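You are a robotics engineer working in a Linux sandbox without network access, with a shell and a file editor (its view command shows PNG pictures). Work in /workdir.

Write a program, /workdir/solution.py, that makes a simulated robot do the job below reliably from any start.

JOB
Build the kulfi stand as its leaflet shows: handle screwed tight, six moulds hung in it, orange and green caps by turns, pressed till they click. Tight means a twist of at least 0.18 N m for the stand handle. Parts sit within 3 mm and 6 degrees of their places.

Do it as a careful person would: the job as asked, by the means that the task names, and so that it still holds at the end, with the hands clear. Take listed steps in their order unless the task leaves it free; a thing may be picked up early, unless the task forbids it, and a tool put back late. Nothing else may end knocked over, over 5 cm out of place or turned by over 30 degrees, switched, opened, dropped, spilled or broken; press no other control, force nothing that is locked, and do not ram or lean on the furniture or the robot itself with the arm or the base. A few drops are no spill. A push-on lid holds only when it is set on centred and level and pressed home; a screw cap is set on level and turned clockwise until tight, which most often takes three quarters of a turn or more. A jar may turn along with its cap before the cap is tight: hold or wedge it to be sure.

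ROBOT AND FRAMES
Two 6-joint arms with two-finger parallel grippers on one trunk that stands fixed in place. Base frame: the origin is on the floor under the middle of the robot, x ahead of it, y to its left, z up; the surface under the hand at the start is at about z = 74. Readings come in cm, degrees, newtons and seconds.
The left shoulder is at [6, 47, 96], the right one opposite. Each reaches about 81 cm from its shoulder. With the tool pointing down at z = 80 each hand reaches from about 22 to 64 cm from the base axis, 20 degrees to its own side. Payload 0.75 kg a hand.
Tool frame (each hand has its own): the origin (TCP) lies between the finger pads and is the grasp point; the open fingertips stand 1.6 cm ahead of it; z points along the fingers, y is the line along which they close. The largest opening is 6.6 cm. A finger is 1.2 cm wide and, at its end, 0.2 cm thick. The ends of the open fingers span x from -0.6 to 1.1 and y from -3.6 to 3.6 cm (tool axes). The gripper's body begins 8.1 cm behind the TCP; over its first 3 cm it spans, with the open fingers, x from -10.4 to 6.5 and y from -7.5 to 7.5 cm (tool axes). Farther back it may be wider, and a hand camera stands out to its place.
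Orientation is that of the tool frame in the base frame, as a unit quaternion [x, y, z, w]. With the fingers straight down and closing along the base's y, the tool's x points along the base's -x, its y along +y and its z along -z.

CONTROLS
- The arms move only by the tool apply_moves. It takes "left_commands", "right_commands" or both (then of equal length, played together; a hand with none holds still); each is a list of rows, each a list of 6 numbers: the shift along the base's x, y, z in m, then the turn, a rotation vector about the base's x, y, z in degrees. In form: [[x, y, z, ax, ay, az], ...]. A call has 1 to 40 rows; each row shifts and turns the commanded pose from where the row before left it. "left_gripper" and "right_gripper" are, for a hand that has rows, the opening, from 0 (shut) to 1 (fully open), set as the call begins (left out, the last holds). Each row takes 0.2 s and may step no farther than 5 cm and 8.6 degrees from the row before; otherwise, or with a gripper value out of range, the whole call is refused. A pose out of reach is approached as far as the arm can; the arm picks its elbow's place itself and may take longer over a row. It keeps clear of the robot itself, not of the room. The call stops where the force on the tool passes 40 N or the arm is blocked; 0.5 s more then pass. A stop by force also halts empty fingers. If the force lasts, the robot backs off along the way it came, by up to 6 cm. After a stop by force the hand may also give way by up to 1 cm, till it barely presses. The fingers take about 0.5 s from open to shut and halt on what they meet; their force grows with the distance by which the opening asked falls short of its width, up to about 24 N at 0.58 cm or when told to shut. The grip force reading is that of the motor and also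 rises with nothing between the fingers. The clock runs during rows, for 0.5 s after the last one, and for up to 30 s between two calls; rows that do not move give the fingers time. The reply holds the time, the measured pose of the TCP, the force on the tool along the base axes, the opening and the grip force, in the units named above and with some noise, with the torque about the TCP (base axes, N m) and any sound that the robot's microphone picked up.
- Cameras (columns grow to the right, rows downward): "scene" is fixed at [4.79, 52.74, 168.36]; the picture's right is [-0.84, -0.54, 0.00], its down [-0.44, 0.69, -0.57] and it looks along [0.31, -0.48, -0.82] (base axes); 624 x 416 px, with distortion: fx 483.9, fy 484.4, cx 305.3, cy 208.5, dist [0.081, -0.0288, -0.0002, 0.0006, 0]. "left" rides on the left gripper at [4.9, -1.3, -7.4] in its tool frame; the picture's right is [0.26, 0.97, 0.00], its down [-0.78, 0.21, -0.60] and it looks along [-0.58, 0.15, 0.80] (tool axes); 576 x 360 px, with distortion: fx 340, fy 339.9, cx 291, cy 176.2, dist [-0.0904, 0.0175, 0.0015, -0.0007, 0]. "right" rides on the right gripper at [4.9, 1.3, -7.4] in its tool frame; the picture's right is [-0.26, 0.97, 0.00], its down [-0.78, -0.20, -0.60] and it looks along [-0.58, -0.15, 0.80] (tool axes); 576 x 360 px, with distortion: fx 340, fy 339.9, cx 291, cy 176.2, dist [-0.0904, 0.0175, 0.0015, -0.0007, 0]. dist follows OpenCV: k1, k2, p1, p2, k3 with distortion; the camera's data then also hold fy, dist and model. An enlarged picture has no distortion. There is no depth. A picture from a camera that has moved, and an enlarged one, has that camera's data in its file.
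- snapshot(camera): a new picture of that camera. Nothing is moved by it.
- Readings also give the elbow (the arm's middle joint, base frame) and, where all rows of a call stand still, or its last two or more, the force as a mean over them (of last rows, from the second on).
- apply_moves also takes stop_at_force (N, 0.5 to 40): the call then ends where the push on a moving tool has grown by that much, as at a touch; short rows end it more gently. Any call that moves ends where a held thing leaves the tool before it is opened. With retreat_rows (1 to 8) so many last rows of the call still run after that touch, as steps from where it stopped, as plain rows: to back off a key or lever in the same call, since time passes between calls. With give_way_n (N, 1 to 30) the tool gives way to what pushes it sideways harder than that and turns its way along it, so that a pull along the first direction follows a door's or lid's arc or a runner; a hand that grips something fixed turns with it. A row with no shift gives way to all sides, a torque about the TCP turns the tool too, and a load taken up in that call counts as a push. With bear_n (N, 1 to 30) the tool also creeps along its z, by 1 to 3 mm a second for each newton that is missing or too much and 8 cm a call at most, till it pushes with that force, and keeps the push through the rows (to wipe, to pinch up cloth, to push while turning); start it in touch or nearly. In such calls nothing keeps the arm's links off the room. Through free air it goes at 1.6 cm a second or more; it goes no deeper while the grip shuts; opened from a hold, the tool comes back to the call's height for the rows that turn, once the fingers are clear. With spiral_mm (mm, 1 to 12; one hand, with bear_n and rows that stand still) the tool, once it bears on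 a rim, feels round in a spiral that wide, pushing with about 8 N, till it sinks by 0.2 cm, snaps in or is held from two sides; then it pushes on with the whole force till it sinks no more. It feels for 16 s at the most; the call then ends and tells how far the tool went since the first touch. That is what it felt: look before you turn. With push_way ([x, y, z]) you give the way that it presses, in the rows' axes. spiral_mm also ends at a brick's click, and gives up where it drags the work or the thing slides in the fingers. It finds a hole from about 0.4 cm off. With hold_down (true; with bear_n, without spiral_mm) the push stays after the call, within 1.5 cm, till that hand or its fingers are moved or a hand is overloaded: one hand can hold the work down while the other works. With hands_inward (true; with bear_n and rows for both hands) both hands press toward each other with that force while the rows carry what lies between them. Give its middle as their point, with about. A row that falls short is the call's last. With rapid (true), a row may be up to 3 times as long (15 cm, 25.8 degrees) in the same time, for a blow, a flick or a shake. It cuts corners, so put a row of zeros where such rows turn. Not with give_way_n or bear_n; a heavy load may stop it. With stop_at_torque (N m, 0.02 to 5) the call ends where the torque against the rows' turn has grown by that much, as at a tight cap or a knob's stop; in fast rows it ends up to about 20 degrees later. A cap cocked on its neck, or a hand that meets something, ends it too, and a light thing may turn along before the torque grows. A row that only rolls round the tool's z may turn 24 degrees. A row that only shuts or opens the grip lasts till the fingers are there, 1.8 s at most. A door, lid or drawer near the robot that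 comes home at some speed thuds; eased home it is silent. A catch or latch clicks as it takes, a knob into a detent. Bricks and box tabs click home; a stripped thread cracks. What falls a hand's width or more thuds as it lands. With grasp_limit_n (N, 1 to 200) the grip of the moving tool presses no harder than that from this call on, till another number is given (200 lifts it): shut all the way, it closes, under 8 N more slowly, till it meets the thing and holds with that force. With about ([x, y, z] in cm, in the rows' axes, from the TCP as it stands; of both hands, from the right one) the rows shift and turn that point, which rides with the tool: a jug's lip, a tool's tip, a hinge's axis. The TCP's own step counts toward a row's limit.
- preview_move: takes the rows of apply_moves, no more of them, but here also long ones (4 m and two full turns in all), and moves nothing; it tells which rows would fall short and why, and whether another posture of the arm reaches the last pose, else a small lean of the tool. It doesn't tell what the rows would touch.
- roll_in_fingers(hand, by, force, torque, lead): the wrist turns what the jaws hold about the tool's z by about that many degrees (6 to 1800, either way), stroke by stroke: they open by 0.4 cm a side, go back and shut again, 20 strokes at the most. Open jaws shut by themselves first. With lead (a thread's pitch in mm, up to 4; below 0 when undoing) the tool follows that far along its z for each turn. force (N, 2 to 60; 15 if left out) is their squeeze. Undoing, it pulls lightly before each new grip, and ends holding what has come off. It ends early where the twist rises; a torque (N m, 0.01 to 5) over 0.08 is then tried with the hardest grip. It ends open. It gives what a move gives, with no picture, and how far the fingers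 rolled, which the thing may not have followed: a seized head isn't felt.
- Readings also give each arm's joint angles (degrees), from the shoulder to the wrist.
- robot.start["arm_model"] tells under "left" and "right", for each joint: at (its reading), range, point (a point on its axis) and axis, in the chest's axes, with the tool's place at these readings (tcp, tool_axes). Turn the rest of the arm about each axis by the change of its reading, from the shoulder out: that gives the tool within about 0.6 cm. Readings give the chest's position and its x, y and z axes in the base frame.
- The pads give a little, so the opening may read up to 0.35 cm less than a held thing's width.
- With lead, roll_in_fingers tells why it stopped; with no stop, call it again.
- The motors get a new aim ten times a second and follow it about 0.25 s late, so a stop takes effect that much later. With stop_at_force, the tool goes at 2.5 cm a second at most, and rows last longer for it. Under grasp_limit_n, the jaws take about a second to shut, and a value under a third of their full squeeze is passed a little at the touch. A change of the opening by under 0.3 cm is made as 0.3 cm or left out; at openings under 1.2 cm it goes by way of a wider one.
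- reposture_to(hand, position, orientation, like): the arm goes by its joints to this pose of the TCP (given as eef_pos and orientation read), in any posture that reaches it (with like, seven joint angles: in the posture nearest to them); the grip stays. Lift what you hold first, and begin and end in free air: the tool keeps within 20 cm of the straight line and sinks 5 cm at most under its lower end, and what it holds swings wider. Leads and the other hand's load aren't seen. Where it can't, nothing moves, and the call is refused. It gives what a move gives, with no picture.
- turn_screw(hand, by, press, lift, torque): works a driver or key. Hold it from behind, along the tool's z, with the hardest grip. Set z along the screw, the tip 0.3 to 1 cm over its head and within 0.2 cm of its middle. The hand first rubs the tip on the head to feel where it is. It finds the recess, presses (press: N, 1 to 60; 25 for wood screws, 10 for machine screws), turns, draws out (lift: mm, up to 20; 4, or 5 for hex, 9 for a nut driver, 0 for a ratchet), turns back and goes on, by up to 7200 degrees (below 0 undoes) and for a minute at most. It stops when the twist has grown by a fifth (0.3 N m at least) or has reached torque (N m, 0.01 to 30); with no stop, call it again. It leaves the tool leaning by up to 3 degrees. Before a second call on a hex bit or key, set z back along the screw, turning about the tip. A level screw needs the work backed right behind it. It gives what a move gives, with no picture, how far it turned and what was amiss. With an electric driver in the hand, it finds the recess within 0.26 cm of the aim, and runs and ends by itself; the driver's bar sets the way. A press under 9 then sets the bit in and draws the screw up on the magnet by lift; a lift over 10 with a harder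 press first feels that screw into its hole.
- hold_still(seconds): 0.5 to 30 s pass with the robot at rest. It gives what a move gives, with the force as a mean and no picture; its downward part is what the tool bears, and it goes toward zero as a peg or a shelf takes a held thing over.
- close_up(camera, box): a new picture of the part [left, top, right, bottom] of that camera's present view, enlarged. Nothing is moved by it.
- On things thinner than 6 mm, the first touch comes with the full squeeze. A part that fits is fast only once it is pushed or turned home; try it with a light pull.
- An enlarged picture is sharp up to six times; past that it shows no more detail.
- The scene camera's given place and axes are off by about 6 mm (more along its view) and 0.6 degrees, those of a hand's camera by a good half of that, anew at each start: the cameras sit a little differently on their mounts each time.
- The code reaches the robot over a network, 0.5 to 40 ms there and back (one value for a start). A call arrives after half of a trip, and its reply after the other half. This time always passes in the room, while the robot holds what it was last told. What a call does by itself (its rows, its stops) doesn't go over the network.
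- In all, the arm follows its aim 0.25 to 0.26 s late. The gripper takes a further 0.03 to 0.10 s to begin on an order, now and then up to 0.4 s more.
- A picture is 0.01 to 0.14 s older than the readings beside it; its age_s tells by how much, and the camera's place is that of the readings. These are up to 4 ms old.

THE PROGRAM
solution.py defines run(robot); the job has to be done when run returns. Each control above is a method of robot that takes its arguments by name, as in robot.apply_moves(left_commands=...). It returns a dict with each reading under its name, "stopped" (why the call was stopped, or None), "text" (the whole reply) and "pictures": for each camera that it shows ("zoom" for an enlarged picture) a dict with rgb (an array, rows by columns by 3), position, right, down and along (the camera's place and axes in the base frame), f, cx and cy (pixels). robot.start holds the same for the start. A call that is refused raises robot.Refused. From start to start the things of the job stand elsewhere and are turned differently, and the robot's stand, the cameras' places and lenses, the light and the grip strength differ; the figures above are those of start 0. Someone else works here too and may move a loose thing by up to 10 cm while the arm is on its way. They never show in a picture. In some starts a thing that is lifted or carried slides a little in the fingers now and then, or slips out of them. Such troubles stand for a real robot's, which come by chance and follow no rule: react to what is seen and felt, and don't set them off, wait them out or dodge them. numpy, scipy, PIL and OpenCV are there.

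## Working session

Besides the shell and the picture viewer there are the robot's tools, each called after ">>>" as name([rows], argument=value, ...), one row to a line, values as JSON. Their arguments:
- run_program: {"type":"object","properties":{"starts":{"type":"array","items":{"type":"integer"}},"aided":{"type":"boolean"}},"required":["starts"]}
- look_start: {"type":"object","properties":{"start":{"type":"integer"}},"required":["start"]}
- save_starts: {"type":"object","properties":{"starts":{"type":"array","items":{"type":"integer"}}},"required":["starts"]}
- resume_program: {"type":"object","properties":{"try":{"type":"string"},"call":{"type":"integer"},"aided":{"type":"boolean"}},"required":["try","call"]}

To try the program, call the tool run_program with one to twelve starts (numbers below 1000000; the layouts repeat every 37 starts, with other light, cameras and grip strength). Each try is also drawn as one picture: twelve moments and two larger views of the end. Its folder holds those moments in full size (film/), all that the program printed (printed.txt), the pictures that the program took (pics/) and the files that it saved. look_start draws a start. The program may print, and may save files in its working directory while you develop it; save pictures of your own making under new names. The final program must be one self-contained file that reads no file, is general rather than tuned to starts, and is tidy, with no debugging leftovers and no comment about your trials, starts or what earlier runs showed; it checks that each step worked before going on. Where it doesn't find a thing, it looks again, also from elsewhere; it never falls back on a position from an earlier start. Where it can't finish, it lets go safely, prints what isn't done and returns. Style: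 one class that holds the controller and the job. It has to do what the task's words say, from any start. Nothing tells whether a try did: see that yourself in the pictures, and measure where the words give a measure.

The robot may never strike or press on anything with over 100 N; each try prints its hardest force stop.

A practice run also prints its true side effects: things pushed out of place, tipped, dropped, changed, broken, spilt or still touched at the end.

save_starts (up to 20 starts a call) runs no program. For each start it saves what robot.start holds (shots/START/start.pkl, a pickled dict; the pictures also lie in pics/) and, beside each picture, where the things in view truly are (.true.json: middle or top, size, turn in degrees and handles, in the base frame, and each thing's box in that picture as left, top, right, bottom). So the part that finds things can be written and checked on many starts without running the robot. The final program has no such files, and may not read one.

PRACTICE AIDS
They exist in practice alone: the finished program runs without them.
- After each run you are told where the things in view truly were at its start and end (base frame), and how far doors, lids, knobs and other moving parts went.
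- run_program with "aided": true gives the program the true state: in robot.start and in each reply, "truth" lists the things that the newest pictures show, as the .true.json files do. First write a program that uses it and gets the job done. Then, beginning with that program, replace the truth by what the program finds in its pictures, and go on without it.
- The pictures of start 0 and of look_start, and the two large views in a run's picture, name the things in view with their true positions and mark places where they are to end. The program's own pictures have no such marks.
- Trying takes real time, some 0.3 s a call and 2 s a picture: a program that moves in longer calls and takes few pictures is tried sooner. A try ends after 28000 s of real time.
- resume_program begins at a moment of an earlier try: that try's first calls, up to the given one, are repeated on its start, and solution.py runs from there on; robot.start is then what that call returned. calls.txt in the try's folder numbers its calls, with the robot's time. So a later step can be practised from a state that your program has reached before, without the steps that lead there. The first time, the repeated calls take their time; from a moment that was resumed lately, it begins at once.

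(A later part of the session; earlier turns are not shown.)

```bash
cd /workdir && wc -l src/*.py && ls dev tmp | head -120
```

```text
   253 src/10_geometry.py
   251 src/20_shapes.py
   131 src/30_pictures.py
   261 src/40_finding.py
   252 src/50_controller.py
   131 src/55_world.py
   285 src/60_planning.py
   351 src/65_handling.py
   381 src/70_job.py
     3 src/90_run.py
  2299 total
dev:
a0.py
a1.py
a10.py
a2.py
a3.py
a4.py
a5.py
a6.py
a7.py
a8.py
a9.py
ba0.py
build.py
c.py
ck.py
e1.py
e2.py
e3.py
e4.py
e5.py
ed.py
full.py
harness.py
kin0.py
lint.py
mont.py
off.py
show.py
sim.py
sim0.py
t0.py
t1.py
t10.py
t11.py
t12.py
t13.py
t14.py
t15.py
t16.py
t17.py
t18.py
t19.py
t2.py
t20.py
t21.py
t22.py
t23.py
t24.py
t25.py
t26.py
t27.py
t28.py
t29.py
t3.py
t30.py
t31.py
t32.py
t33.py
t34.py
t35.py
t36.py
t37.py
t38.py
t39.py
t4.py
t40.py
t5.py
t6.py
t7.py
t8.py
t9.py
tr.py
v.py
vis0.py
x1.py
x10.py
x11.py
x2.py
x3.py
x4.py
x5.py
x6.py
x7.py
x8.py
x9.py
xbase.py

tmp:
010_start0.cal
010_start0.parts
010_start1.cal
010_start1.parts
010_start19.cal
010_start19.parts
010_start27.cal
010_start27.parts
010_start35.cal
010_start35.parts
010_start6.cal
010_start6.parts
025_start1.pts.npy
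025_start27.pts.npy
028_start0.pts.npy
028_start2.pts.npy
028_start3.pts.npy
028_start4.pts.npy
028_start5.pts.npy
028_start6.pts.npy
16.txt
19.txt
a.png
a16.txt
a19.txt
cal6.pkl
cal8.pkl
e.py
mem.txt
r1.txt
r2.txt
```

```bash
cd /workdir && cat src/40_finding.py src/55_world.py
```

```text
# ---------------------------------------------------------------- finding and measuring things

COLOURS = ('black', 'orange', 'green', 'steel')
DIRECTIONS = 8
SEEN = 1 << 16    # a map holds SEEN where the view is free, plus the strength of what it shows


def colour_shares(rgb):
    """How much pixels have each of the COLOURS, from 0 to 1."""
    red, green, blue = np.moveaxis(rgb.astype(np.float32) + 1, -1, 0)
    warmth = (red - blue) / red
    black = np.minimum((135 - rgb.max(-1).astype(np.float32)) / 35, (0.62 - warmth) / 0.12)
    orange = np.minimum(warmth - np.interp(red, [100, 170, 235, 255], [0.72, 0.62, 0.62, 0.55]),
                        red / green - np.interp(red, [100, 170], [1.6, 1.2])) / 0.08
    steel = np.minimum((0.5 - warmth) / 0.12, (red - 90) / 40)
    return np.clip([black, orange, (green / np.maximum(red, blue) - 1.05) / 0.15, steel], 0, 1)


def shows_colour(part):
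    """An upright mould only mirrors the table."""
    return part.shape.colour and (part.kind != 'mould' or tilt_of(part) > 45)


def unexplained(view, known):
    """1 where the picture shows neither the robot nor one of the known things."""
    if not hasattr(view, 'free'):
        view.free = robot_mask(view)
    free = view.free.copy()
    wires = [np.linspace(a, b, 4) @ part.frame.T + part.origin for part in known for a, b in part.shape.wires]
    for corners in [body.corners for body in bodies_of(known)] + [wire[k:k + 2] for wire in wires for k in range(3)]:
        depth = ((corners - view.eye) @ view.frame[:, 2]).min()
        if depth > 8:
            shape = cv2.convexHull(project(view, corners).astype(np.int32))
            cv2.fillConvexPoly(free, shape, 0)
            cv2.polylines(free, [shape], True, 0, int(0.4 * view.focal[0] / depth) + 2)
    return free


def ground_maps(view, known, low, size, cell, level, blur):
    """Edge strength by direction, and colours, of a picture laid onto a level plane."""
    xs, ys = (low[i] + cell * np.arange(size[i]) for i in range(2))
    grid = np.stack([*np.meshgrid(xs, ys, indexing='ij'), np.full(size, level)], -1)
    pixels = project(view, grid)
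    free = (in_picture(view, pixels) & (sample(unexplained(view, known), pixels) > 0)
            & ((grid - view.eye) @ view.frame[:, 2] > 3))
    footprint = cell * view.focal[0] / length(grid.mean((0, 1)) - view.eye)
    rgb = sample(cv2.GaussianBlur(view.rgb, (0, 0), max(0.6, 0.45 * footprint)), pixels)
    lab = cv2.cvtColor(rgb.astype(np.float32) / 255, cv2.COLOR_RGB2Lab)
    dx, dy = (cv2.Sobel(lab, -1, *order, scale=1 / 8) for order in ((0, 1), (1, 0)))
    xx, xy, yy = (dx * dx).sum(-1), (dx * dy).sum(-1), (dy * dy).sum(-1)
    layers = []
    for angle in np.arange(DIRECTIONS) * 2 * np.pi / DIRECTIONS:
        along = (xx + yy + (xx - yy) * np.cos(angle)) / 2 + xy * np.sin(angle)
        edge = np.maximum(xx + yy - 4 * along, 0).astype(np.float32)
        edge = edge / (edge + 2.0 ** 2)
        edge = cv2.GaussianBlur(edge, (0, 0), blur / cell)
        layers.append(0.5 + (edge - 0.8 * cv2.blur(edge, (int(2.5 / cell) | 1,) * 2)) / 2)
    layers += list(0.35 + 0.5 * colour_shares(rgb))
    return (np.array(layers) * 255 + SEEN).astype(np.int32) * free


def stands_out(part):
    """Whether its colour tells a part from what it lies on; steel looks like the boards."""
    return shows_colour(part) and (part.shape.colour != 'steel' or skin_of(part)[:, 2].min() < BOARD_TOP - 0.2)


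def ranked(guesses):
    """The best guess of each way to rest, then the second best of each, and so on."""
    counts = Counter()
    for guess in sorted(guesses, key=lambda each: -each.score):
        counts[guess.rest] += 1
        guess.rank = counts[guess.rest], -guess.score
    return sorted(guesses, key=lambda each: each.rank)


def search(kinds, centre, radius, views, step=0.5, poses=rest_poses, rise=0.0, known=()):
    """The best-matching poses of each kind within a square around the centre, best first."""
    cell, level = 0.4 * step, TABLE + 3 + rise
    offsets = np.arange(-radius, radius + step / 2, step)
    shapes = [SHAPES[kind] for kind in kinds]
    reach = radius + 7 + max(BOARD[0] if shape.wires else shape.profile[:, 0].max() for shape in shapes)
    low, count = np.asarray(centre[:2]) - reach, int(2 * reach / cell)
    trials = []
    for kind in kinds:
        for height, tilt, bearings in poses(kind):
            for angle, frame in zip(bearings, spin(2, np.array(bearings, float)) @ spin(1, tilt)):
                origin = np.array([*centre[:2], height + rise]) - frame[:, 2] * SHAPES[kind].height / 2
                trials.append(thing(kind, origin, frame, rest=(kind, height, tilt), sector=angle // 60 * (tilt > 0)))
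    strength, seen, asked = np.zeros((3, len(trials), len(offsets), len(offsets)), np.float32)
    for view in views:
        maps = ground_maps(view, known, low, (count, count), cell, level, 0.3 * step).ravel()
        for index, trial in enumerate(trials):
            points, tangents = outline(trial, view.eye, 1.5 if trial.shape.wires else 0.6)
            sight = points - view.eye
            flat = tangents - sight * (tangents[:, 2:] / sight[:, 2:])
            layer = np.round(bearing(flat) * DIRECTIONS / 180).astype(int) % DIRECTIONS
            if stands_out(trial):
                tinted = np.tile(trial.shape.tinted, (3, 1)) @ trial.frame.T + trial.origin
                sight = np.r_[sight, tinted - view.eye]
                layer = np.r_[layer, [DIRECTIONS + COLOURS.index(trial.shape.colour)] * len(tinted)]
            scale = (level - view.eye[2]) / np.minimum(sight[:, 2:], -1)
            i, j = (np.clip((view.eye[k] + scale * (sight[:, k:k + 1] + offsets) - low[k]) / cell + 0.5, 0,
                            count - 1).astype(np.int32) for k in range(2))
            total = maps.take(((layer[:, None].astype(np.int32) * count + i) * count)[:, :, None] + j[:, None]).sum(0)
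            strength[index] += total % SEEN / 127.5 - total // SEEN
            seen[index] += total // SEEN
            asked[index] += len(layer)
    score = strength / (seen + 0.3 * asked / len(views) + 0.1 * asked)
    found = []
    for _, group in groupby(range(len(trials)), lambda index: (trials[index].rest, trials[index].sector)):
        group = list(group)
        best = score[group].max(0)
        for i, j in np.argwhere(best == ndimage.maximum_filter(best, int(2.5 / step) | 1)):
            trial = trials[group[score[group, i, j].argmax()]]
            found.append(thing(trial.kind, trial.origin + [offsets[i], offsets[j], 0], trial.frame, rest=trial.rest,
                               score=best[i, j]))
    return ranked(found)


def edge_profiles(part, riders, view, blockers, reach):
    """Across each visible edge of the part, the picture's contrast every half pixel, and how the edge moves there.

    The slopes are pixels per cm of shift and per degree of turn about the part's middle.
    """
    scale = view.focal[0] / length(middle_of(part) - view.eye)
    size = max(part.shape.height, np.ptp(fixed_edges(part.kind, 1.0)[0][:, 0]))
    group = [part] + [carried(rider, part.origin, part.frame) for rider in riders]
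    points, tangents = joint_outline(group, view.eye, round(float(np.clip(5 / scale, size / 45, 1.0)), 1))
    pixels = project(view, points)
    keep = in_picture(view, pixels, 5) & ((points - view.eye) @ view.frame[:, 2] > 2)
    keep[keep] = ~hidden(points[keep], view.eye, view.robot, 0.08)
    keep[keep] = ~hidden(points[keep], view.eye, blockers, -0.03)
    if keep.sum() < 3:
        return None
    points, tangents, pixels = points[keep], tangents[keep], pixels[keep]
    along = unit(project(view, points + 0.01 * tangents) - pixels)
    across = along[:, ::-1] * [-1, 1]
    span = int(2 * (reach * scale + 4))
    line = pixels[:, None] + np.arange(-span - 1, span + 2)[:, None] / 2 * across[:, None]
    if not hasattr(view, 'lab'):
        view.lab = lab_of(view)
    strips = [sample(view.lab, line + shift * along[:, None]) for shift in (-1.5, 0, 1.5)]
    colours = sum(strips) / 3
    contrast = length(colours[:, 2:] - colours[:, :-2])
    slant = length(strips[2] - strips[0])[:, 1:-1] / 3
    shifts = np.stack([((project(view, points + 0.01 * axis) - pixels) * across).sum(1) / 0.01 for axis in np.eye(3)], 1)
    return Record(contrast=contrast, clean=np.maximum(contrast - 1.5 * slant, 0), span=span, scale=scale,
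                  slopes=np.c_[shifts, np.cross(points - middle_of(part), shifts) * np.pi / 180], across=across)


def nearest_edges(profile, width):
    """For each profile, the offset in pixels of the edge that fits best within about the width, and its weight."""
    contrast, offsets = profile.contrast, np.arange(1 - profile.span, profile.span) / 2
    peak = (contrast[:, 1:-1] >= contrast[:, 2:]) & (contrast[:, 1:-1] > contrast[:, :-2])
    merit = peak * np.sqrt(profile.clean[:, 1:-1]) * np.exp(-0.5 * (offsets / width) ** 2)
    row, best = np.arange(len(merit)), merit.argmax(1)
    a, b, c = (contrast[row, best + k] for k in range(3))
    offset = offsets[best] + 0.25 * np.clip((a - c) / np.minimum(a - 2 * b + c, -1e-6), -1, 1)
    return offset, np.clip((profile.clean[row, best + 1] - 0.7) / 1.5, 0, 1) * (merit.max(1) > 0)


def nudged(part, change):
    """The part shifted by change[:3] and turned about its middle by change[3:]."""
    rotation, middle = turn(change[3:]), middle_of(part)
    return thing(part.kind, middle + change[:3] + rotation @ (part.origin - middle), rotation @ part.frame)


def fit(guess, views, spread, blockers=(), riders=()):
    """The pose near the guess whose outline, with that of the riders given in its frame, matches the views best.

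    The columns of spread are the guess's independent uncertainties (shift, turn). The result's support is the
    share of its visible outline that lies on an edge, its evidence that outline's count of points, and its doubt
    the uncertainty of its middle.
    """
    part, moved = nudged(guess, np.zeros(6)), np.zeros(spread.shape[1])
    extent = length(fixed_edges(part.kind, 1.0)[0] - UP * part.shape.height / 2).max()
    wander = max(length(spread[:3].T).max(), np.radians(length(spread[3:].T).max()) * extent / 2)
    chance = np.random.default_rng(0)
    for stage in (1, 0.5, 0, 0, 0):
        profiles = [p for view in views if (p := edge_profiles(part, riders, view, blockers, 3 * wander * stage + 0.1))]
        if not profiles:
            return thing(part.kind, guess.origin, guess.frame, support=0.0, evidence=0, doubt=np.inf)
        slopes = np.concatenate([p.slopes for p in profiles]) @ spread
        if stage:
            moved = moved + best_change(profiles, slopes, moved, stage, wander, chance)
        else:
            change, covariance, matched = refined_change(profiles, slopes, moved)
            moved = moved + change
        part = nudged(guess, spread @ moved)
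    doubt = np.sqrt(np.linalg.eigvalsh(spread[:3] @ covariance @ spread[:3].T)[-1])
    return thing(part.kind, part.origin, part.frame, support=matched.mean(), evidence=len(matched), doubt=doubt)


def best_change(profiles, slopes, moved, stage, wander, chance):
    """A coarse fit: tries ever closer sets of pose changes against the blurred edge profiles."""
    best = np.zeros((1, len(moved)))
    spans = np.concatenate([np.full(len(p.clean), p.span) for p in profiles])
    starts = np.cumsum(2 * spans + 1) - spans - 1
    for width in stage * np.array([1.2, 0.7, 0.4, 0.2, 0.1]):
        table = []
        for p in profiles:
            edge = p.clean ** 2 / (p.clean ** 2 + 1.5 ** 2) * (0.6 + 0.4 * p.clean / (p.clean + 6))
            edge = edge * (p.contrast >= 0.9 * ndimage.maximum_filter1d(p.contrast, 5, axis=1))
            sigma = max(1.5, 0.4 * width * wander * p.scale)
            table.append(ndimage.gaussian_filter1d(edge, sigma, axis=1).ravel() * sigma ** 0.7)
        tries = np.r_[best, (best[:, None] + width * chance.normal(size=(len(best), 600 // len(best), len(moved))))
                      .reshape(-1, len(moved))]
        cells = np.clip(np.rint(2 * tries @ slopes.T).astype(int), -spans, spans) + starts
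        merit = np.concatenate(table)[cells].mean(1) * (1 - 0.008 * ((tries + moved) ** 2).sum(1))
        best = tries[np.argsort(-merit)[:10]]
    return best[0]


def refined_change(profiles, slopes, moved):
    """A least-squares step to the nearest edges, in which each picture may be off by its calibration."""
    offsets, weights = joined([nearest_edges(p, max(1.5, 0.06 * p.scale)) for p in profiles])
    tolerance = np.concatenate([np.full(len(p.clean), max(0.7, 0.03 * p.scale)) for p in profiles])
    slack = np.zeros((len(slopes), 2 * len(profiles)))
    first = 0
    for k, p in enumerate(profiles):
        slack[first:first + len(p.across), 2 * k:2 * k + 2] = p.across * max(0.25, 0.03 * p.scale)
        first += len(p.across)
    slopes = np.c_[slopes, slack]
    change, prior = np.zeros(slopes.shape[1]), np.r_[moved, np.zeros(slack.shape[1])]
    for _ in range(5):
        miss = (offsets - slopes @ change) / tolerance
        weight = 0.5 * weights / (1 + miss ** 2) / tolerance ** 2
        covariance = np.linalg.inv(slopes.T @ (slopes * weight[:, None]) + np.eye(len(change)))
        change = covariance @ (slopes.T @ (weight * offsets) - prior)
    count = len(moved)
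    return change[:count], covariance[:count, :count], weights * np.exp(-0.25 * miss ** 2)


def loose_spread(part, shift=0.35):
    """Uncertainty of a thing found at rest."""
    lean = 6.5 if part.kind in CAPS or tilt_of(part) > 10 else 0.1 if part.shape.wires else 1
    yaw = 1 if part.shape.wires else 2.5 if part.kind == 'disc' else 0.01
    return block_diag(np.diag([shift, shift, 0.4]), resting_frame(part.frame[:, 2]) * [lean, lean, yaw])


def tint_of(part, views, blockers=()):
    """How well the part has its kind's colour in the views, from 0 to 1."""
    if not shows_colour(part):
        return 1.0
    points, shares = part.shape.tinted @ part.frame.T + part.origin, []
    for view in views:
        pixels = project(view, points)
        seen = in_picture(view, pixels) & ~hidden(points + unit(view.eye - points), view.eye, [*view.robot, *blockers])
        shares += list(colour_shares(sample(view.rgb, pixels[None])[0])[COLOURS.index(part.shape.colour)][seen])
    return float(np.mean(shares)) if shares else 0.0


def views_of(point, views, count):
    """The views that show a place best, as far as they do at all."""
    probes = point + np.r_[[np.zeros(3)], 5 * heading(60.0 * np.arange(6))]
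    merits = [(in_picture(view, project(view, probes)) & ((probes - view.eye) @ view.frame[:, 2] > 3)
               & ~hidden(probes, view.eye, view.robot)).mean() * unit(view.eye - point)[2]
              / np.sqrt(length(view.eye - point)) for view in views]
    return [views[index] for index in np.argsort(merits)[::-1][:count] if merits[index] > 0]


    # ------------------------------------------------------------ what is where

    def ground(self, points):
        """Height of the table or board under points."""
        height = np.full(points.shape[:-1], TABLE)
        for board in (self.rack, self.cap_board):
            height[(abs((points - board.origin) @ board.frame[:, :2]) < np.array(BOARD) + 0.3).all(-1)] = BOARD_TOP
        return height

    def others(self, *but):
        """The parts that lie or stand somewhere, and the rack."""
        return [self.rack] + [part for part in self.parts if part.place not in ('hand', 'lost')
                              and not any(part is each for each in but)]

    def blockers(self, part, *but):
        """Bodies that may hide the part."""
        return self.leaflet + bodies_of(other for other in self.others(part, *but)
                                        if length((other.origin - part.origin)[:2]) < 30)

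    def obstacles(self, *but):
        return np.concatenate([self.scenery] + [skin_of(part) for part in self.others(*but)])

    def rate(self, guess, views, replaces=None, scale=1.0):
        """Fits a guess, and rates by outline and colour how sure it is that such a part is there."""
        blockers = self.blockers(guess, replaces)
        found = fit(guess, views, scale * loose_spread(guess), blockers)
        found.rating = (found.support * (0.4 + 0.6 * min(1, 1.4 * tint_of(found, views, blockers)))
                        * found.evidence / (found.evidence + 8) / SURE[found.kind])
        if self.overlaps(found, replaces) or not self.rests(found, replaces):
            found.rating = 0.0
        return found

    def rests(self, found, replaces):
        """Whether something bears a part where it is found."""
        skin = skin_of(found)
        lowest = skin[:, 2].min()
        if lowest < TABLE - 0.6 or (middle_of(found) - self.table_edge.origin) @ self.table_edge.frame[:, 0] < -0.5:
            return False
        return lowest < BOARD_TOP + 1.2 or self.nested(found) or any(
            distance_to(body, skin).min() < 0.5 for body in bodies_of(self.others(replaces)))

    def holes(self):
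        """The middles of the holes in which moulds may hang: the rack's, then the disc's once that is screwed down."""
        return np.concatenate([np.array([middle for middle, _ in each.shape.holes]) @ each.frame.T + each.origin
                               for each in [self.rack] + (self.fitted('disc') if self.tight else [])])

    def nests(self, kind):
        """The origins at which a kind of part may stand in a hole, on the rod or on a mould."""
        if kind == 'mould':
            return list(self.holes() - HANG * UP)
        if kind in CAPS:
            return [top_of(mould) - CAP_DEPTH * UP for mould in self.fitted('mould')]
        return [point_on(foot, ROD_SEATS[kind] + up) for foot in self.fitted('foot') for up in (0, 1, 2) if kind != 'foot']

    def nested(self, part):
        return tilt_of(part) < 35 and any(length(nest + part.shape.height / 2 * UP - middle_of(part)) < 1.2
                                          for nest in self.nests(part.kind))

    def part_named(self, kind):
        return next(part for part in self.parts if part.kind == kind)

    def fitted(self, *kinds):
        return [part for part in self.parts if part.kind in kinds and part.place == 'fitted']

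    def unfitted(self, *kinds):
        return [part for part in self.parts if part.kind in kinds and part.place != 'fitted']

    def free_holes(self, *but):
        moulds = [point_on(part, HANG) for part in self.others(*but) if part.kind == 'mould']
        return [hole for hole in self.holes() if all(length(hole - mould) > 3 for mould in moulds)]

    def hole_spots(self, holes):
        return [thing('mould', hole - HANG * UP, np.eye(3), way=np.outer([1, 3, 5, LIFTS['mould']], UP)) for hole in holes]

    def overlaps(self, found, replaces=None):
        """Whether a part would lie in the same space as a known one."""
        core = np.linspace(point_on(found, 0.7), point_on(found, found.shape.height - 0.7), 5)
        nested = self.nested(found)
        near = [other for other in self.others(replaces) if length(other.origin - found.origin) < 30
                and (other.shape.height == found.shape.height or not nested)]
        return any(distance_to(body, core).min() < 0.3 for body in bodies_of(near) + self.leaflet)

    def guesses(self, kinds, views, centres, poses=rest_poses, rise=0.0):
        """Poses that match the views in the squares around the centres, best first.

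        What known things explain is left out, unless the part is sought on top of them.
        """
        found, known = [], [self.cap_board, *self.others()] if self.parts and not rise else []
        for centre in centres if kinds else ():
            best = views_of(np.array([*centre[:2], TABLE + 2 + rise]), views, 6)
            found += search(kinds, centre, 8, best, 0.5, poses, rise, known)[:80 * len(kinds)] if best else []
        return ranked(found)

    def candidates(self, kind, guesses, views, count, replaces=None):
        """The first guesses of a kind that don't clash with known parts, fitted and sorted by their rating."""
        rated = []
        for guess in guesses:
            if len(rated) == count:
                break
            if guess.kind == kind and not self.overlaps(guess, replaces) and not any(
                    length(middle_of(guess) - middle_of(other)) < 1 and angle_between(
                        guess.frame[:, 2], other.frame[:, 2]) < 20 for other in rated):
                rated.append(self.rate(guess, views_of(middle_of(guess), views, 8), replaces))
        for scale in (2.2, 1.4):
            rated.sort(key=lambda found: -found.rating)
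            for index in [index for index, found in enumerate(rated) if 0.35 < found.rating < 1][:12]:
                again = self.rate(rated[index], views_of(middle_of(rated[index]), views, 8), replaces, scale)
                rated[index] = max(rated[index], again, key=lambda found: found.rating)
        return sorted(rated, key=lambda found: -found.rating)

    def table_tiles(self):
        front = self.table_edge.origin[0]
        return box(front + np.array([7, 23, 39]), self.rack.origin[1] + np.arange(22, -80, -16), (0,))

    def take_stock(self):
        """Finds every part in the survey pictures, the plain ones first; the doubtful ones are to get a close look."""
        missing, rated = dict(PARTS), {kind: [] for kind in PARTS}
        for least in (1, 0.5):
            kinds = [kind for kind in PARTS if missing[kind]]
            guesses = self.guesses(kinds, self.views, self.table_tiles())
            for kind in kinds:
                rated[kind] += self.candidates(kind, guesses, self.views, 80 if kind == 'mould' else 16)
                for found in sorted(rated[kind], key=lambda each: -each.rating):
                    if missing[kind] and found.rating > least and not self.overlaps(found):
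                        self.parts.append(thing(kind, found.origin, found.frame, misses=0,
                                                place='loose' if found.rating > 1 else 'doubtful'))
                        missing[kind] -= 1
        for kind, count in missing.items():
            board = self.cap_board if kind in (*CAPS, 'disc') else self.rack
            self.parts += [thing(kind, board.origin - 3 * X, np.eye(3), misses=0, place='lost') for _ in range(count)]
        self.parts.sort(key=lambda part: list(PARTS).index(part.kind))
```

```bash
cd /workdir && cat src/65_handling.py
```

```text
    # ------------------------------------------------------------ going places

    def travel(self, arm, goal):
        """Goes to a posture around everything known. False if there is no way or the arm was stopped."""
        other = self.other(arm)
        if abs(other.q - HOME).max() > 10 and other.held is None and self.crowds(arm, goal):
            self.go_round(other, HOME)
        return self.go_round(arm, goal)

    def go_round(self, arm, goal):
        for margin, speed in ((2.2, 0.9), (0.9, 0.4)):
            chain = self.route(arm, goal, margin)
            if chain is not None:
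                speed *= 1 if arm.held is None else 0.7
                path = np.concatenate([self.sweep(arm, a, b, speed) for a, b in zip(chain, chain[1:])])
                arrived = self.follow(arm, path, settle=1)
                low, high = joint_play(arm.q, WEIGHTS.get(arm.held.kind, 0) if arm.held else 0)
                if arrived and (arm.astray or (abs(arm.q - arm.aim - (low + high) / 2) > (high - low) / 2 + 0.8).any()):
                    self.reposture(arm, arm.aim)
                return arrived
        return False

    def crowds(self, arm, goal):
        """Whether the other arm is near the direct way to a posture."""
        points = skin_of_bodies(self.arm_bodies(self.other(arm)))
        for q in np.linspace(arm.q, goal, 8):
            tcp, _, _, wrist = self.links(arm, q)
            if min(length(points - tcp).min(), length(points - (tcp + wrist) / 2).min()) < 15:
                return True
        return False

    def glide(self, arm, tcp, frame, step=1.0, **options):
        """Moves the tool straight to a pose, by so many cm a row. The other hand makes way if it has to."""
        start, facing = self.tool(arm)
        rotation = turn_of(frame @ facing.T)
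        count = int(max(length(tcp - start), length(rotation) / 4) / step) + 1
        shares = np.arange(1, count + 1)[:, None] / count
        path = self.joints_for(arm, start + shares * (tcp - start), turn(shares * rotation) @ facing)
        if abs(np.diff(path, axis=0, prepend=[arm.q])).max() > 30:
            return False
        return self.follow(arm, path, **options) or (
            'other arm' in self.said and self.go_round(self.other(arm), HOME) and self.follow(arm, path, **options))

    def miss_of(self, arm, tcp, frame, point):
        """How far a point that rides with the tool is from where it would be with the tool at a pose."""
        now, facing = self.tool(arm)
        return now + facing @ point - tcp - frame @ point

    def settle_at(self, arm, tcp, frame, point=(0, 0, 0), tolerance=0.15):
        """Moves to a pose in free air, and corrects until a point on the tool is there.

        A miss along the way in which the shoulder lifts the point counts less.
        """
        lever = tcp + frame @ point - shoulder(arm.side)
        slant = np.r_[lever[:2] * -lever[2] / length(lever[:2]) ** 2, 0.75]
        for attempt in range(6):
            if not self.glide(arm, tcp, frame, settle=1):
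                return False
            miss = self.miss_of(arm, tcp, frame, point)
            if (length(miss - miss[2] * slant) < tolerance * (1 + 0.15 * attempt)
                    or (length(miss) > 0.6 and unit(miss) @ arm.force > 12)):
                break
        return length(miss) < 0.7

    def set_grip(self, arm, gap, **options):
        return self.command(arm, [arm.aim] * 2, grip=gap, **options)

    # ------------------------------------------------------------ looking

    def close_picture(self, arm, point, radius):
        """An enlarged picture of what lies around a point."""
        tcp, frame = self.tool(arm)
        lens = self.lenses[arm.side]
        view = Record(**vars(lens))
        view.eye, view.frame = tcp + frame @ lens.eye, frame @ lens.frame
        size = np.array(lens.rgb.shape[1::-1])
        half = size * min(0.5, radius * lens.focal[0] / length(point - view.eye) / size[1])
        centre = np.clip(project(view, point), half, size - half)
        return self.picture(arm, [*(centre - half), *(centre + half)] if half[1] < 0.4 * size[1] else None)

    def look_at(self, point, radius, count=2, distances=(22, 28, 35), leans=(15, 30, 45), arms=None):
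        """Enlarged pictures of a place from different sides, by the free hands."""
        views = []
        arms = arms or sorted(self.arms, key=lambda each: length(shoulder(each.side) - point))
        for arm in [each for each in arms if each.held is None]:
            while len(views) < count and any(self.travel(arm, q) for q in islice(
                    self.viewpoints(arm, point, distances, leans, views), 3)):
                if arm.grip < FULL_GAP:
                    self.set_grip(arm, FULL_GAP)
                views.append(self.close_picture(arm, point, radius))
        return views

    def move_to(self, part, found):
        part.origin, part.frame = found.origin, found.frame

    def remeasure(self, part, views, within=0.8):
        """Updates a part's pose if the views show it about where it is thought to be. Gives how sure that is, or 0."""
        found = self.rate(part, views, part)
        if found.rating < 0.8 or length(middle_of(found) - middle_of(part)) > within:
            return 0.0
        self.move_to(part, found)
        return found.rating

    def confirm(self, part):
        """Looks at a part from two sides, and at a cap for its open side. It counts as lost if it isn't there."""
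        before = middle_of(part)
        views = self.look_at(before, 4 + part.shape.profile[:, 0].max())
        if part.kind in CAPS and self.remeasure(part, views, 2.0):
            sides = [fit(guess, views, 0.02 * loose_spread(guess), self.blockers(part)) for guess in (part, flipped(part))]
            self.move_to(part, max(sides, key=lambda found: (found.support - 0.4) * found.evidence))
        rating = self.remeasure(part, views, 2.0)
        if rating:
            part.place = 'confirmed' if rating > 1 and length(middle_of(part) - before) < 0.8 else 'loose'
        elif views:
            part.place = 'lost'

    def search_for(self, part, centre):
        """Looks for a lost part around a place: as parts usually rest, then as it may have fallen."""
        views = self.look_at(centre * [1, 1, 0] + BOARD_TOP * UP, 30, 4, (36, 42), (10, 25, 40))
        centres = centre + box((-8, 8), (-8, 8), (0,))
        for ways in (((rest_poses, 0),), FALLS):
            found = self.candidates(part.kind, [thing(part.kind, nest, np.eye(3)) for nest in self.nests(part.kind)],
                                    views, 12, part)
            for way in ways:
                found += self.candidates(part.kind, self.guesses([part.kind], views, centres, *way), views, 60, part)
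            for best in sorted(found, key=lambda each: -each.rating)[:3]:
                if best.rating > 0.6:
                    self.move_to(part, best)
                    self.confirm(part)
                if part.place != 'lost':
                    return

    def locate(self, part):
        """Makes sure of where a part is: looks at it, then around it, then all over the table."""
        if part.place == 'doubtful':
            self.confirm(part)
        last = middle_of(part)
        for centre in [last, *sorted(self.table_tiles()[::2], key=lambda tile: length((tile - last)[:2]))]:
            if part.place == 'lost':
                self.search_for(part, centre)
        return part.place != 'lost'

    # ------------------------------------------------------------ taking and letting go

    def take(self, part, visit):
        """Grips a part and lifts it. False if it isn't in the hand then."""
        if self.grip(part, visit):
            return self.lift(visit.arm, part, visit.spot.way)
        part.place = 'doubtful'
        return False

    def grip(self, part, visit):
        """Looks at a part from just before the grasp, and shuts the fingers on it. False if they don't find it."""
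        arm = visit.arm
        self.move_to(part, visit.spot)
        if not self.travel(arm, visit.empty[-1]):
            return False
        if abs(arm.grip - visit.opening) > 0.1:
            self.set_grip(arm, visit.opening)
        views = [self.picture(arm)]
        seen = self.remeasure(part, views)
        if part.place != 'confirmed' and (not seen or angle_between(part.frame[:, 2], visit.spot.frame[:, 2]) > 7):
            return False
        tcp, frame = self.grasp_pose(visit, part)
        if seen and self.suits(visit, part) and self.glide(arm, tcp - 4 * frame[:, 2], frame, settle=1):
            self.remeasure(part, views + [self.picture(arm)])
            tcp, frame = self.grasp_pose(visit, part)
        free = (self.suits(visit, part) and self.settle_at(arm, tcp - 2.2 * frame[:, 2], frame)
                and self.glide(arm, tcp, frame, 0.5, settle=1, stop_at_force=22))
        if free and length(self.miss_of(arm, tcp, frame, np.zeros(3))) > 0.2:
            self.glide(arm, tcp, frame, 0.5, settle=1, touching=True)
        if free and length(self.miss_of(arm, tcp, frame, np.zeros(3))) < 0.5:
            self.set_grip(arm, 0, settle=1)
            if abs(arm.gap - width_of(visit.hold) + 0.15) < 0.45:
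                return True
            self.set_grip(arm, visit.opening)
        self.withdraw(arm)
        return False

    def withdraw(self, arm):
        """Draws the open hand back along its fingers."""
        tcp, frame = self.tool(arm)
        self.glide(arm, tcp - BACK[1] * frame[:, 2], frame, 0.6)
        self.glide(arm, tcp - BACK[-1] * frame[:, 2], frame, 1.5, settle=1)

    def grasp_pose(self, visit, found):
        """The tool pose of a planned grasp on the part as it has been found since."""
        planned = visit.frame @ visit.hold.frame
        return tool_for(visit.hold, found.origin, swing(planned[:, 2], found.frame[:, 2]) @ planned)

    def suits(self, visit, found):
        """Whether a planned grasp still suits the arm for the part as it has been found since."""
        tcp, frame = self.grasp_pose(visit, found)
        qs = self.joints_for(visit.arm, tcp - BACK[:, None] * frame[:, 2], frame)
        return (joint_room(qs).min() > -3 and abs(qs - visit.empty).max() < 25
                and self.hand_room(visit.arm, qs[0], visit.opening, self.obstacles(found)) > -0.4)

    def note_hold(self, arm, part):
        """Notes that a hand holds a part; shutting has brought it to the middle between the fingers."""
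        hold = seen_from(part, *self.tool(arm))
        axis = hold.frame[:, 2]
        arm.hold = thing(part.kind, hold.origin * [1, 0, 1], swing(axis, unit(axis * [1, 0, 1])) @ hold.frame)
        arm.held, arm.width, arm.support, arm.sure, part.place = part, arm.gap, 0.0, True, 'hand'

    def lift(self, arm, part, way):
        """Lifts a part that has just been gripped. False if it doesn't come along."""
        tcp, frame = self.tool(arm)
        self.note_hold(arm, part)
        corners = np.r_[[np.zeros(3)], way]
        shifts = np.concatenate([np.linspace(a, b, int(length(b - a) / 0.7) + 2)[1:] for a, b in zip(corners, corners[1:])])
        self.follow(arm, self.joints_for(arm, tcp + shifts, frame), settle=1)
        return self.still_holds(arm)

    def still_holds(self, arm):
        """Whether the fingers are still on the part; if not, it counts as lost from where the hand is."""
        if arm.astray:
            self.set_grip(arm, 0, settle=2)
        if arm.gap > 0.35:
            return True
        self.move_to(arm.held, self.load(arm))
        arm.held.place, arm.held = 'lost', None
        return False

    def measure_hold(self, arm, views, shifts=(0.15, 0.04, 0.15)):
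        """Updates how the part sits in the fingers from pictures taken in the present pose. Gives where it is."""
        tcp, frame = self.tool(arm)
        guess, blockers = self.load(arm), self.blockers(self.load(arm))
        turns = frame * [0.7, 3, 0.7]
        spread = np.c_[np.r_[frame * shifts, np.zeros((3, 3))],
                       np.r_[np.cross(np.radians(turns.T), middle_of(guess) - tcp).T, turns]]
        found, slid = (fit(guess, views, scale * spread, blockers) for scale in (1, 4))
        if slid.support > found.support + 0.08:
            found = slid
        if found.support < max(SURE[guess.kind] + 0.05, arm.support - 0.15):
            guesses = [thing(guess.kind, tcp + rotation @ (guess.origin - tcp) + slide * frame[:, 2], rotation @ guess.frame)
                       for rotation in turn(np.outer([-40, -20, 0, 20, 40], frame[:, 1])) for slide in (-1.3, 0, 1)]
            slid = max((fit(each, views, 3 * spread, blockers) for each in guesses), key=lambda each: each.support)
            found = slid if slid.support > found.support + 0.15 else found
        arm.hold, arm.support = seen_from(found, tcp, frame), found.support
        arm.sure = found.support > SURE[guess.kind] - 0.05 and abs(arm.gap - arm.width) < 0.7
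        return found

    def release(self, arm, opening):
        """Opens the fingers and draws the hand back; gives a picture from there."""
        part = arm.held
        self.move_to(part, self.load(arm))
        self.set_grip(arm, opening)
        arm.held, part.place = None, 'loose'
        self.withdraw(arm)
        return self.picture(arm)

    def bring(self, arm, goals):
        """Carries the held part to above the best of the goals. Gives that visit, or None."""
        self.measure_hold(arm, [self.picture(arm)])
        for _ in range(3):
            hold = arm.hold
            visit = self.plan_placing(arm, goals)
            arrived = visit and self.travel(arm, visit.laden[-1])
            if not self.still_holds(arm) or not visit:
                return None
            self.measure_hold(arm, [self.picture(arm)])
            if arrived and length(skin_of(arm.hold) - skin_of(hold)).max() < 1.2:
                return visit
        return None

    def placing_pose(self, arm, origin, axis):
        """The tool pose nearest to the present one that has the held part at an origin, along an axis."""
        frame = self.tool(arm)[1] @ arm.hold.frame
        return tool_for(arm.hold, origin, swing(frame[:, 2], axis) @ frame)

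    def lower(self, arm, origin, axis, step=0.4, push=0.0):
        """Moves the held part to where it may touch something. Gives how far it stays above that."""
        self.glide(arm, *self.placing_pose(arm, origin, axis), step, settle=1, touching=True, push=push)
        return self.load(arm).origin[2] - origin[2]

    def put(self, arm, goal, opening):
        """Lowers the held part to a spot below it, lets go, and looks where it has come to rest."""
        part = arm.held
        self.settle_at(arm, *self.placing_pose(arm, goal.origin + 2 * UP, goal.frame[:, 2]))
        self.lower(arm, goal.origin - 0.15 * UP, goal.frame[:, 2], 0.3)
        if not self.still_holds(arm):
            return False
        if not self.remeasure(part, [self.release(arm, opening)]):
            part.place = 'doubtful'
        return True

    def set_down(self, arm, goals):
        """Puts the held part down at one of the goals."""
        visit = self.bring(arm, goals)
        return bool(visit) and self.put(arm, visit.spot, visit.opening)

    def free_hands(self):
        """Puts down whatever a hand holds: on a free spot, or else gently on what is below it."""
        for arm in self.arms:
            part = arm.held
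            for _ in range(2):
                if arm.held and self.still_holds(arm):
                    self.set_down(arm, self.parking_spots(part))
            if arm.held:
                tcp, frame = self.tool(arm)
                lowest = skin_of(carried(arm.hold, tcp, frame))[:, 2].min()
                self.glide(arm, tcp - (lowest - TABLE) * UP, frame, 0.4, touching=True, stop_at_force=12)
                self.release(arm, arm.gap + 1.2)
                part.place = 'doubtful'

    def nudge(self, part):
        """Draws or rolls a part a little way under the tips of the shut fingers. False if that is of no use."""
        visit = self.plan_nudge(part)
        if not visit or not self.travel(visit.arm, visit.empty[-1]):
            return False
        arm = visit.arm
        self.set_grip(arm, 0)
        if self.settle_at(arm, visit.tcp - visit.frame[:, 2], visit.frame, tolerance=0.25):
            for shift in (0, visit.spot.way[-1]):
                self.glide(arm, visit.tcp + shift - 0.45 * UP, visit.frame, 0.3, settle=1, touching=True)
        self.withdraw(arm)
        part.place = 'doubtful'
        return True

    def fetch(self, parts, goals):
        """Gets one of the parts into a hand, held so that it can be put at one of the goals. Gives that arm, or None."""
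        for _ in range(8):
            for arm in self.arms:
                if any(arm.held is part for part in parts) and arm.sure and self.plan_placing(arm, goals):
                    return arm
            self.free_hands()
            found = [part for part in parts if self.locate(part)]
            plan = self.plan_move(found, goals) or (self.plan_clearing(found, goals) if self.failures else None)
            if plan is None:
                if not (self.failures and any(self.nudge(part) for part in found)):
                    return None
            elif not self.take(plan.part, plan.take):
                plan.part.misses += 1
            elif any(plan.put.spot is goal for goal in goals):
                return plan.take.arm
            else:
                self.set_down(plan.take.arm, [plan.put.spot])
        return None

    def deliver(self, parts, goals):
        """Takes one of the parts and brings it to above one of the goals. Gives that visit, or None."""
        arm = self.fetch(parts, goals)
        visit = arm and self.bring(arm, goals)
        return visit if visit and arm.sure else None

    def put_aside(self, part, area):
        """Moves a loose part to a spot away from an area, given by points."""
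        visit = self.deliver([part], self.parking_spots(part, area))
        return bool(visit) and self.put(visit.arm, visit.spot, visit.opening)
```

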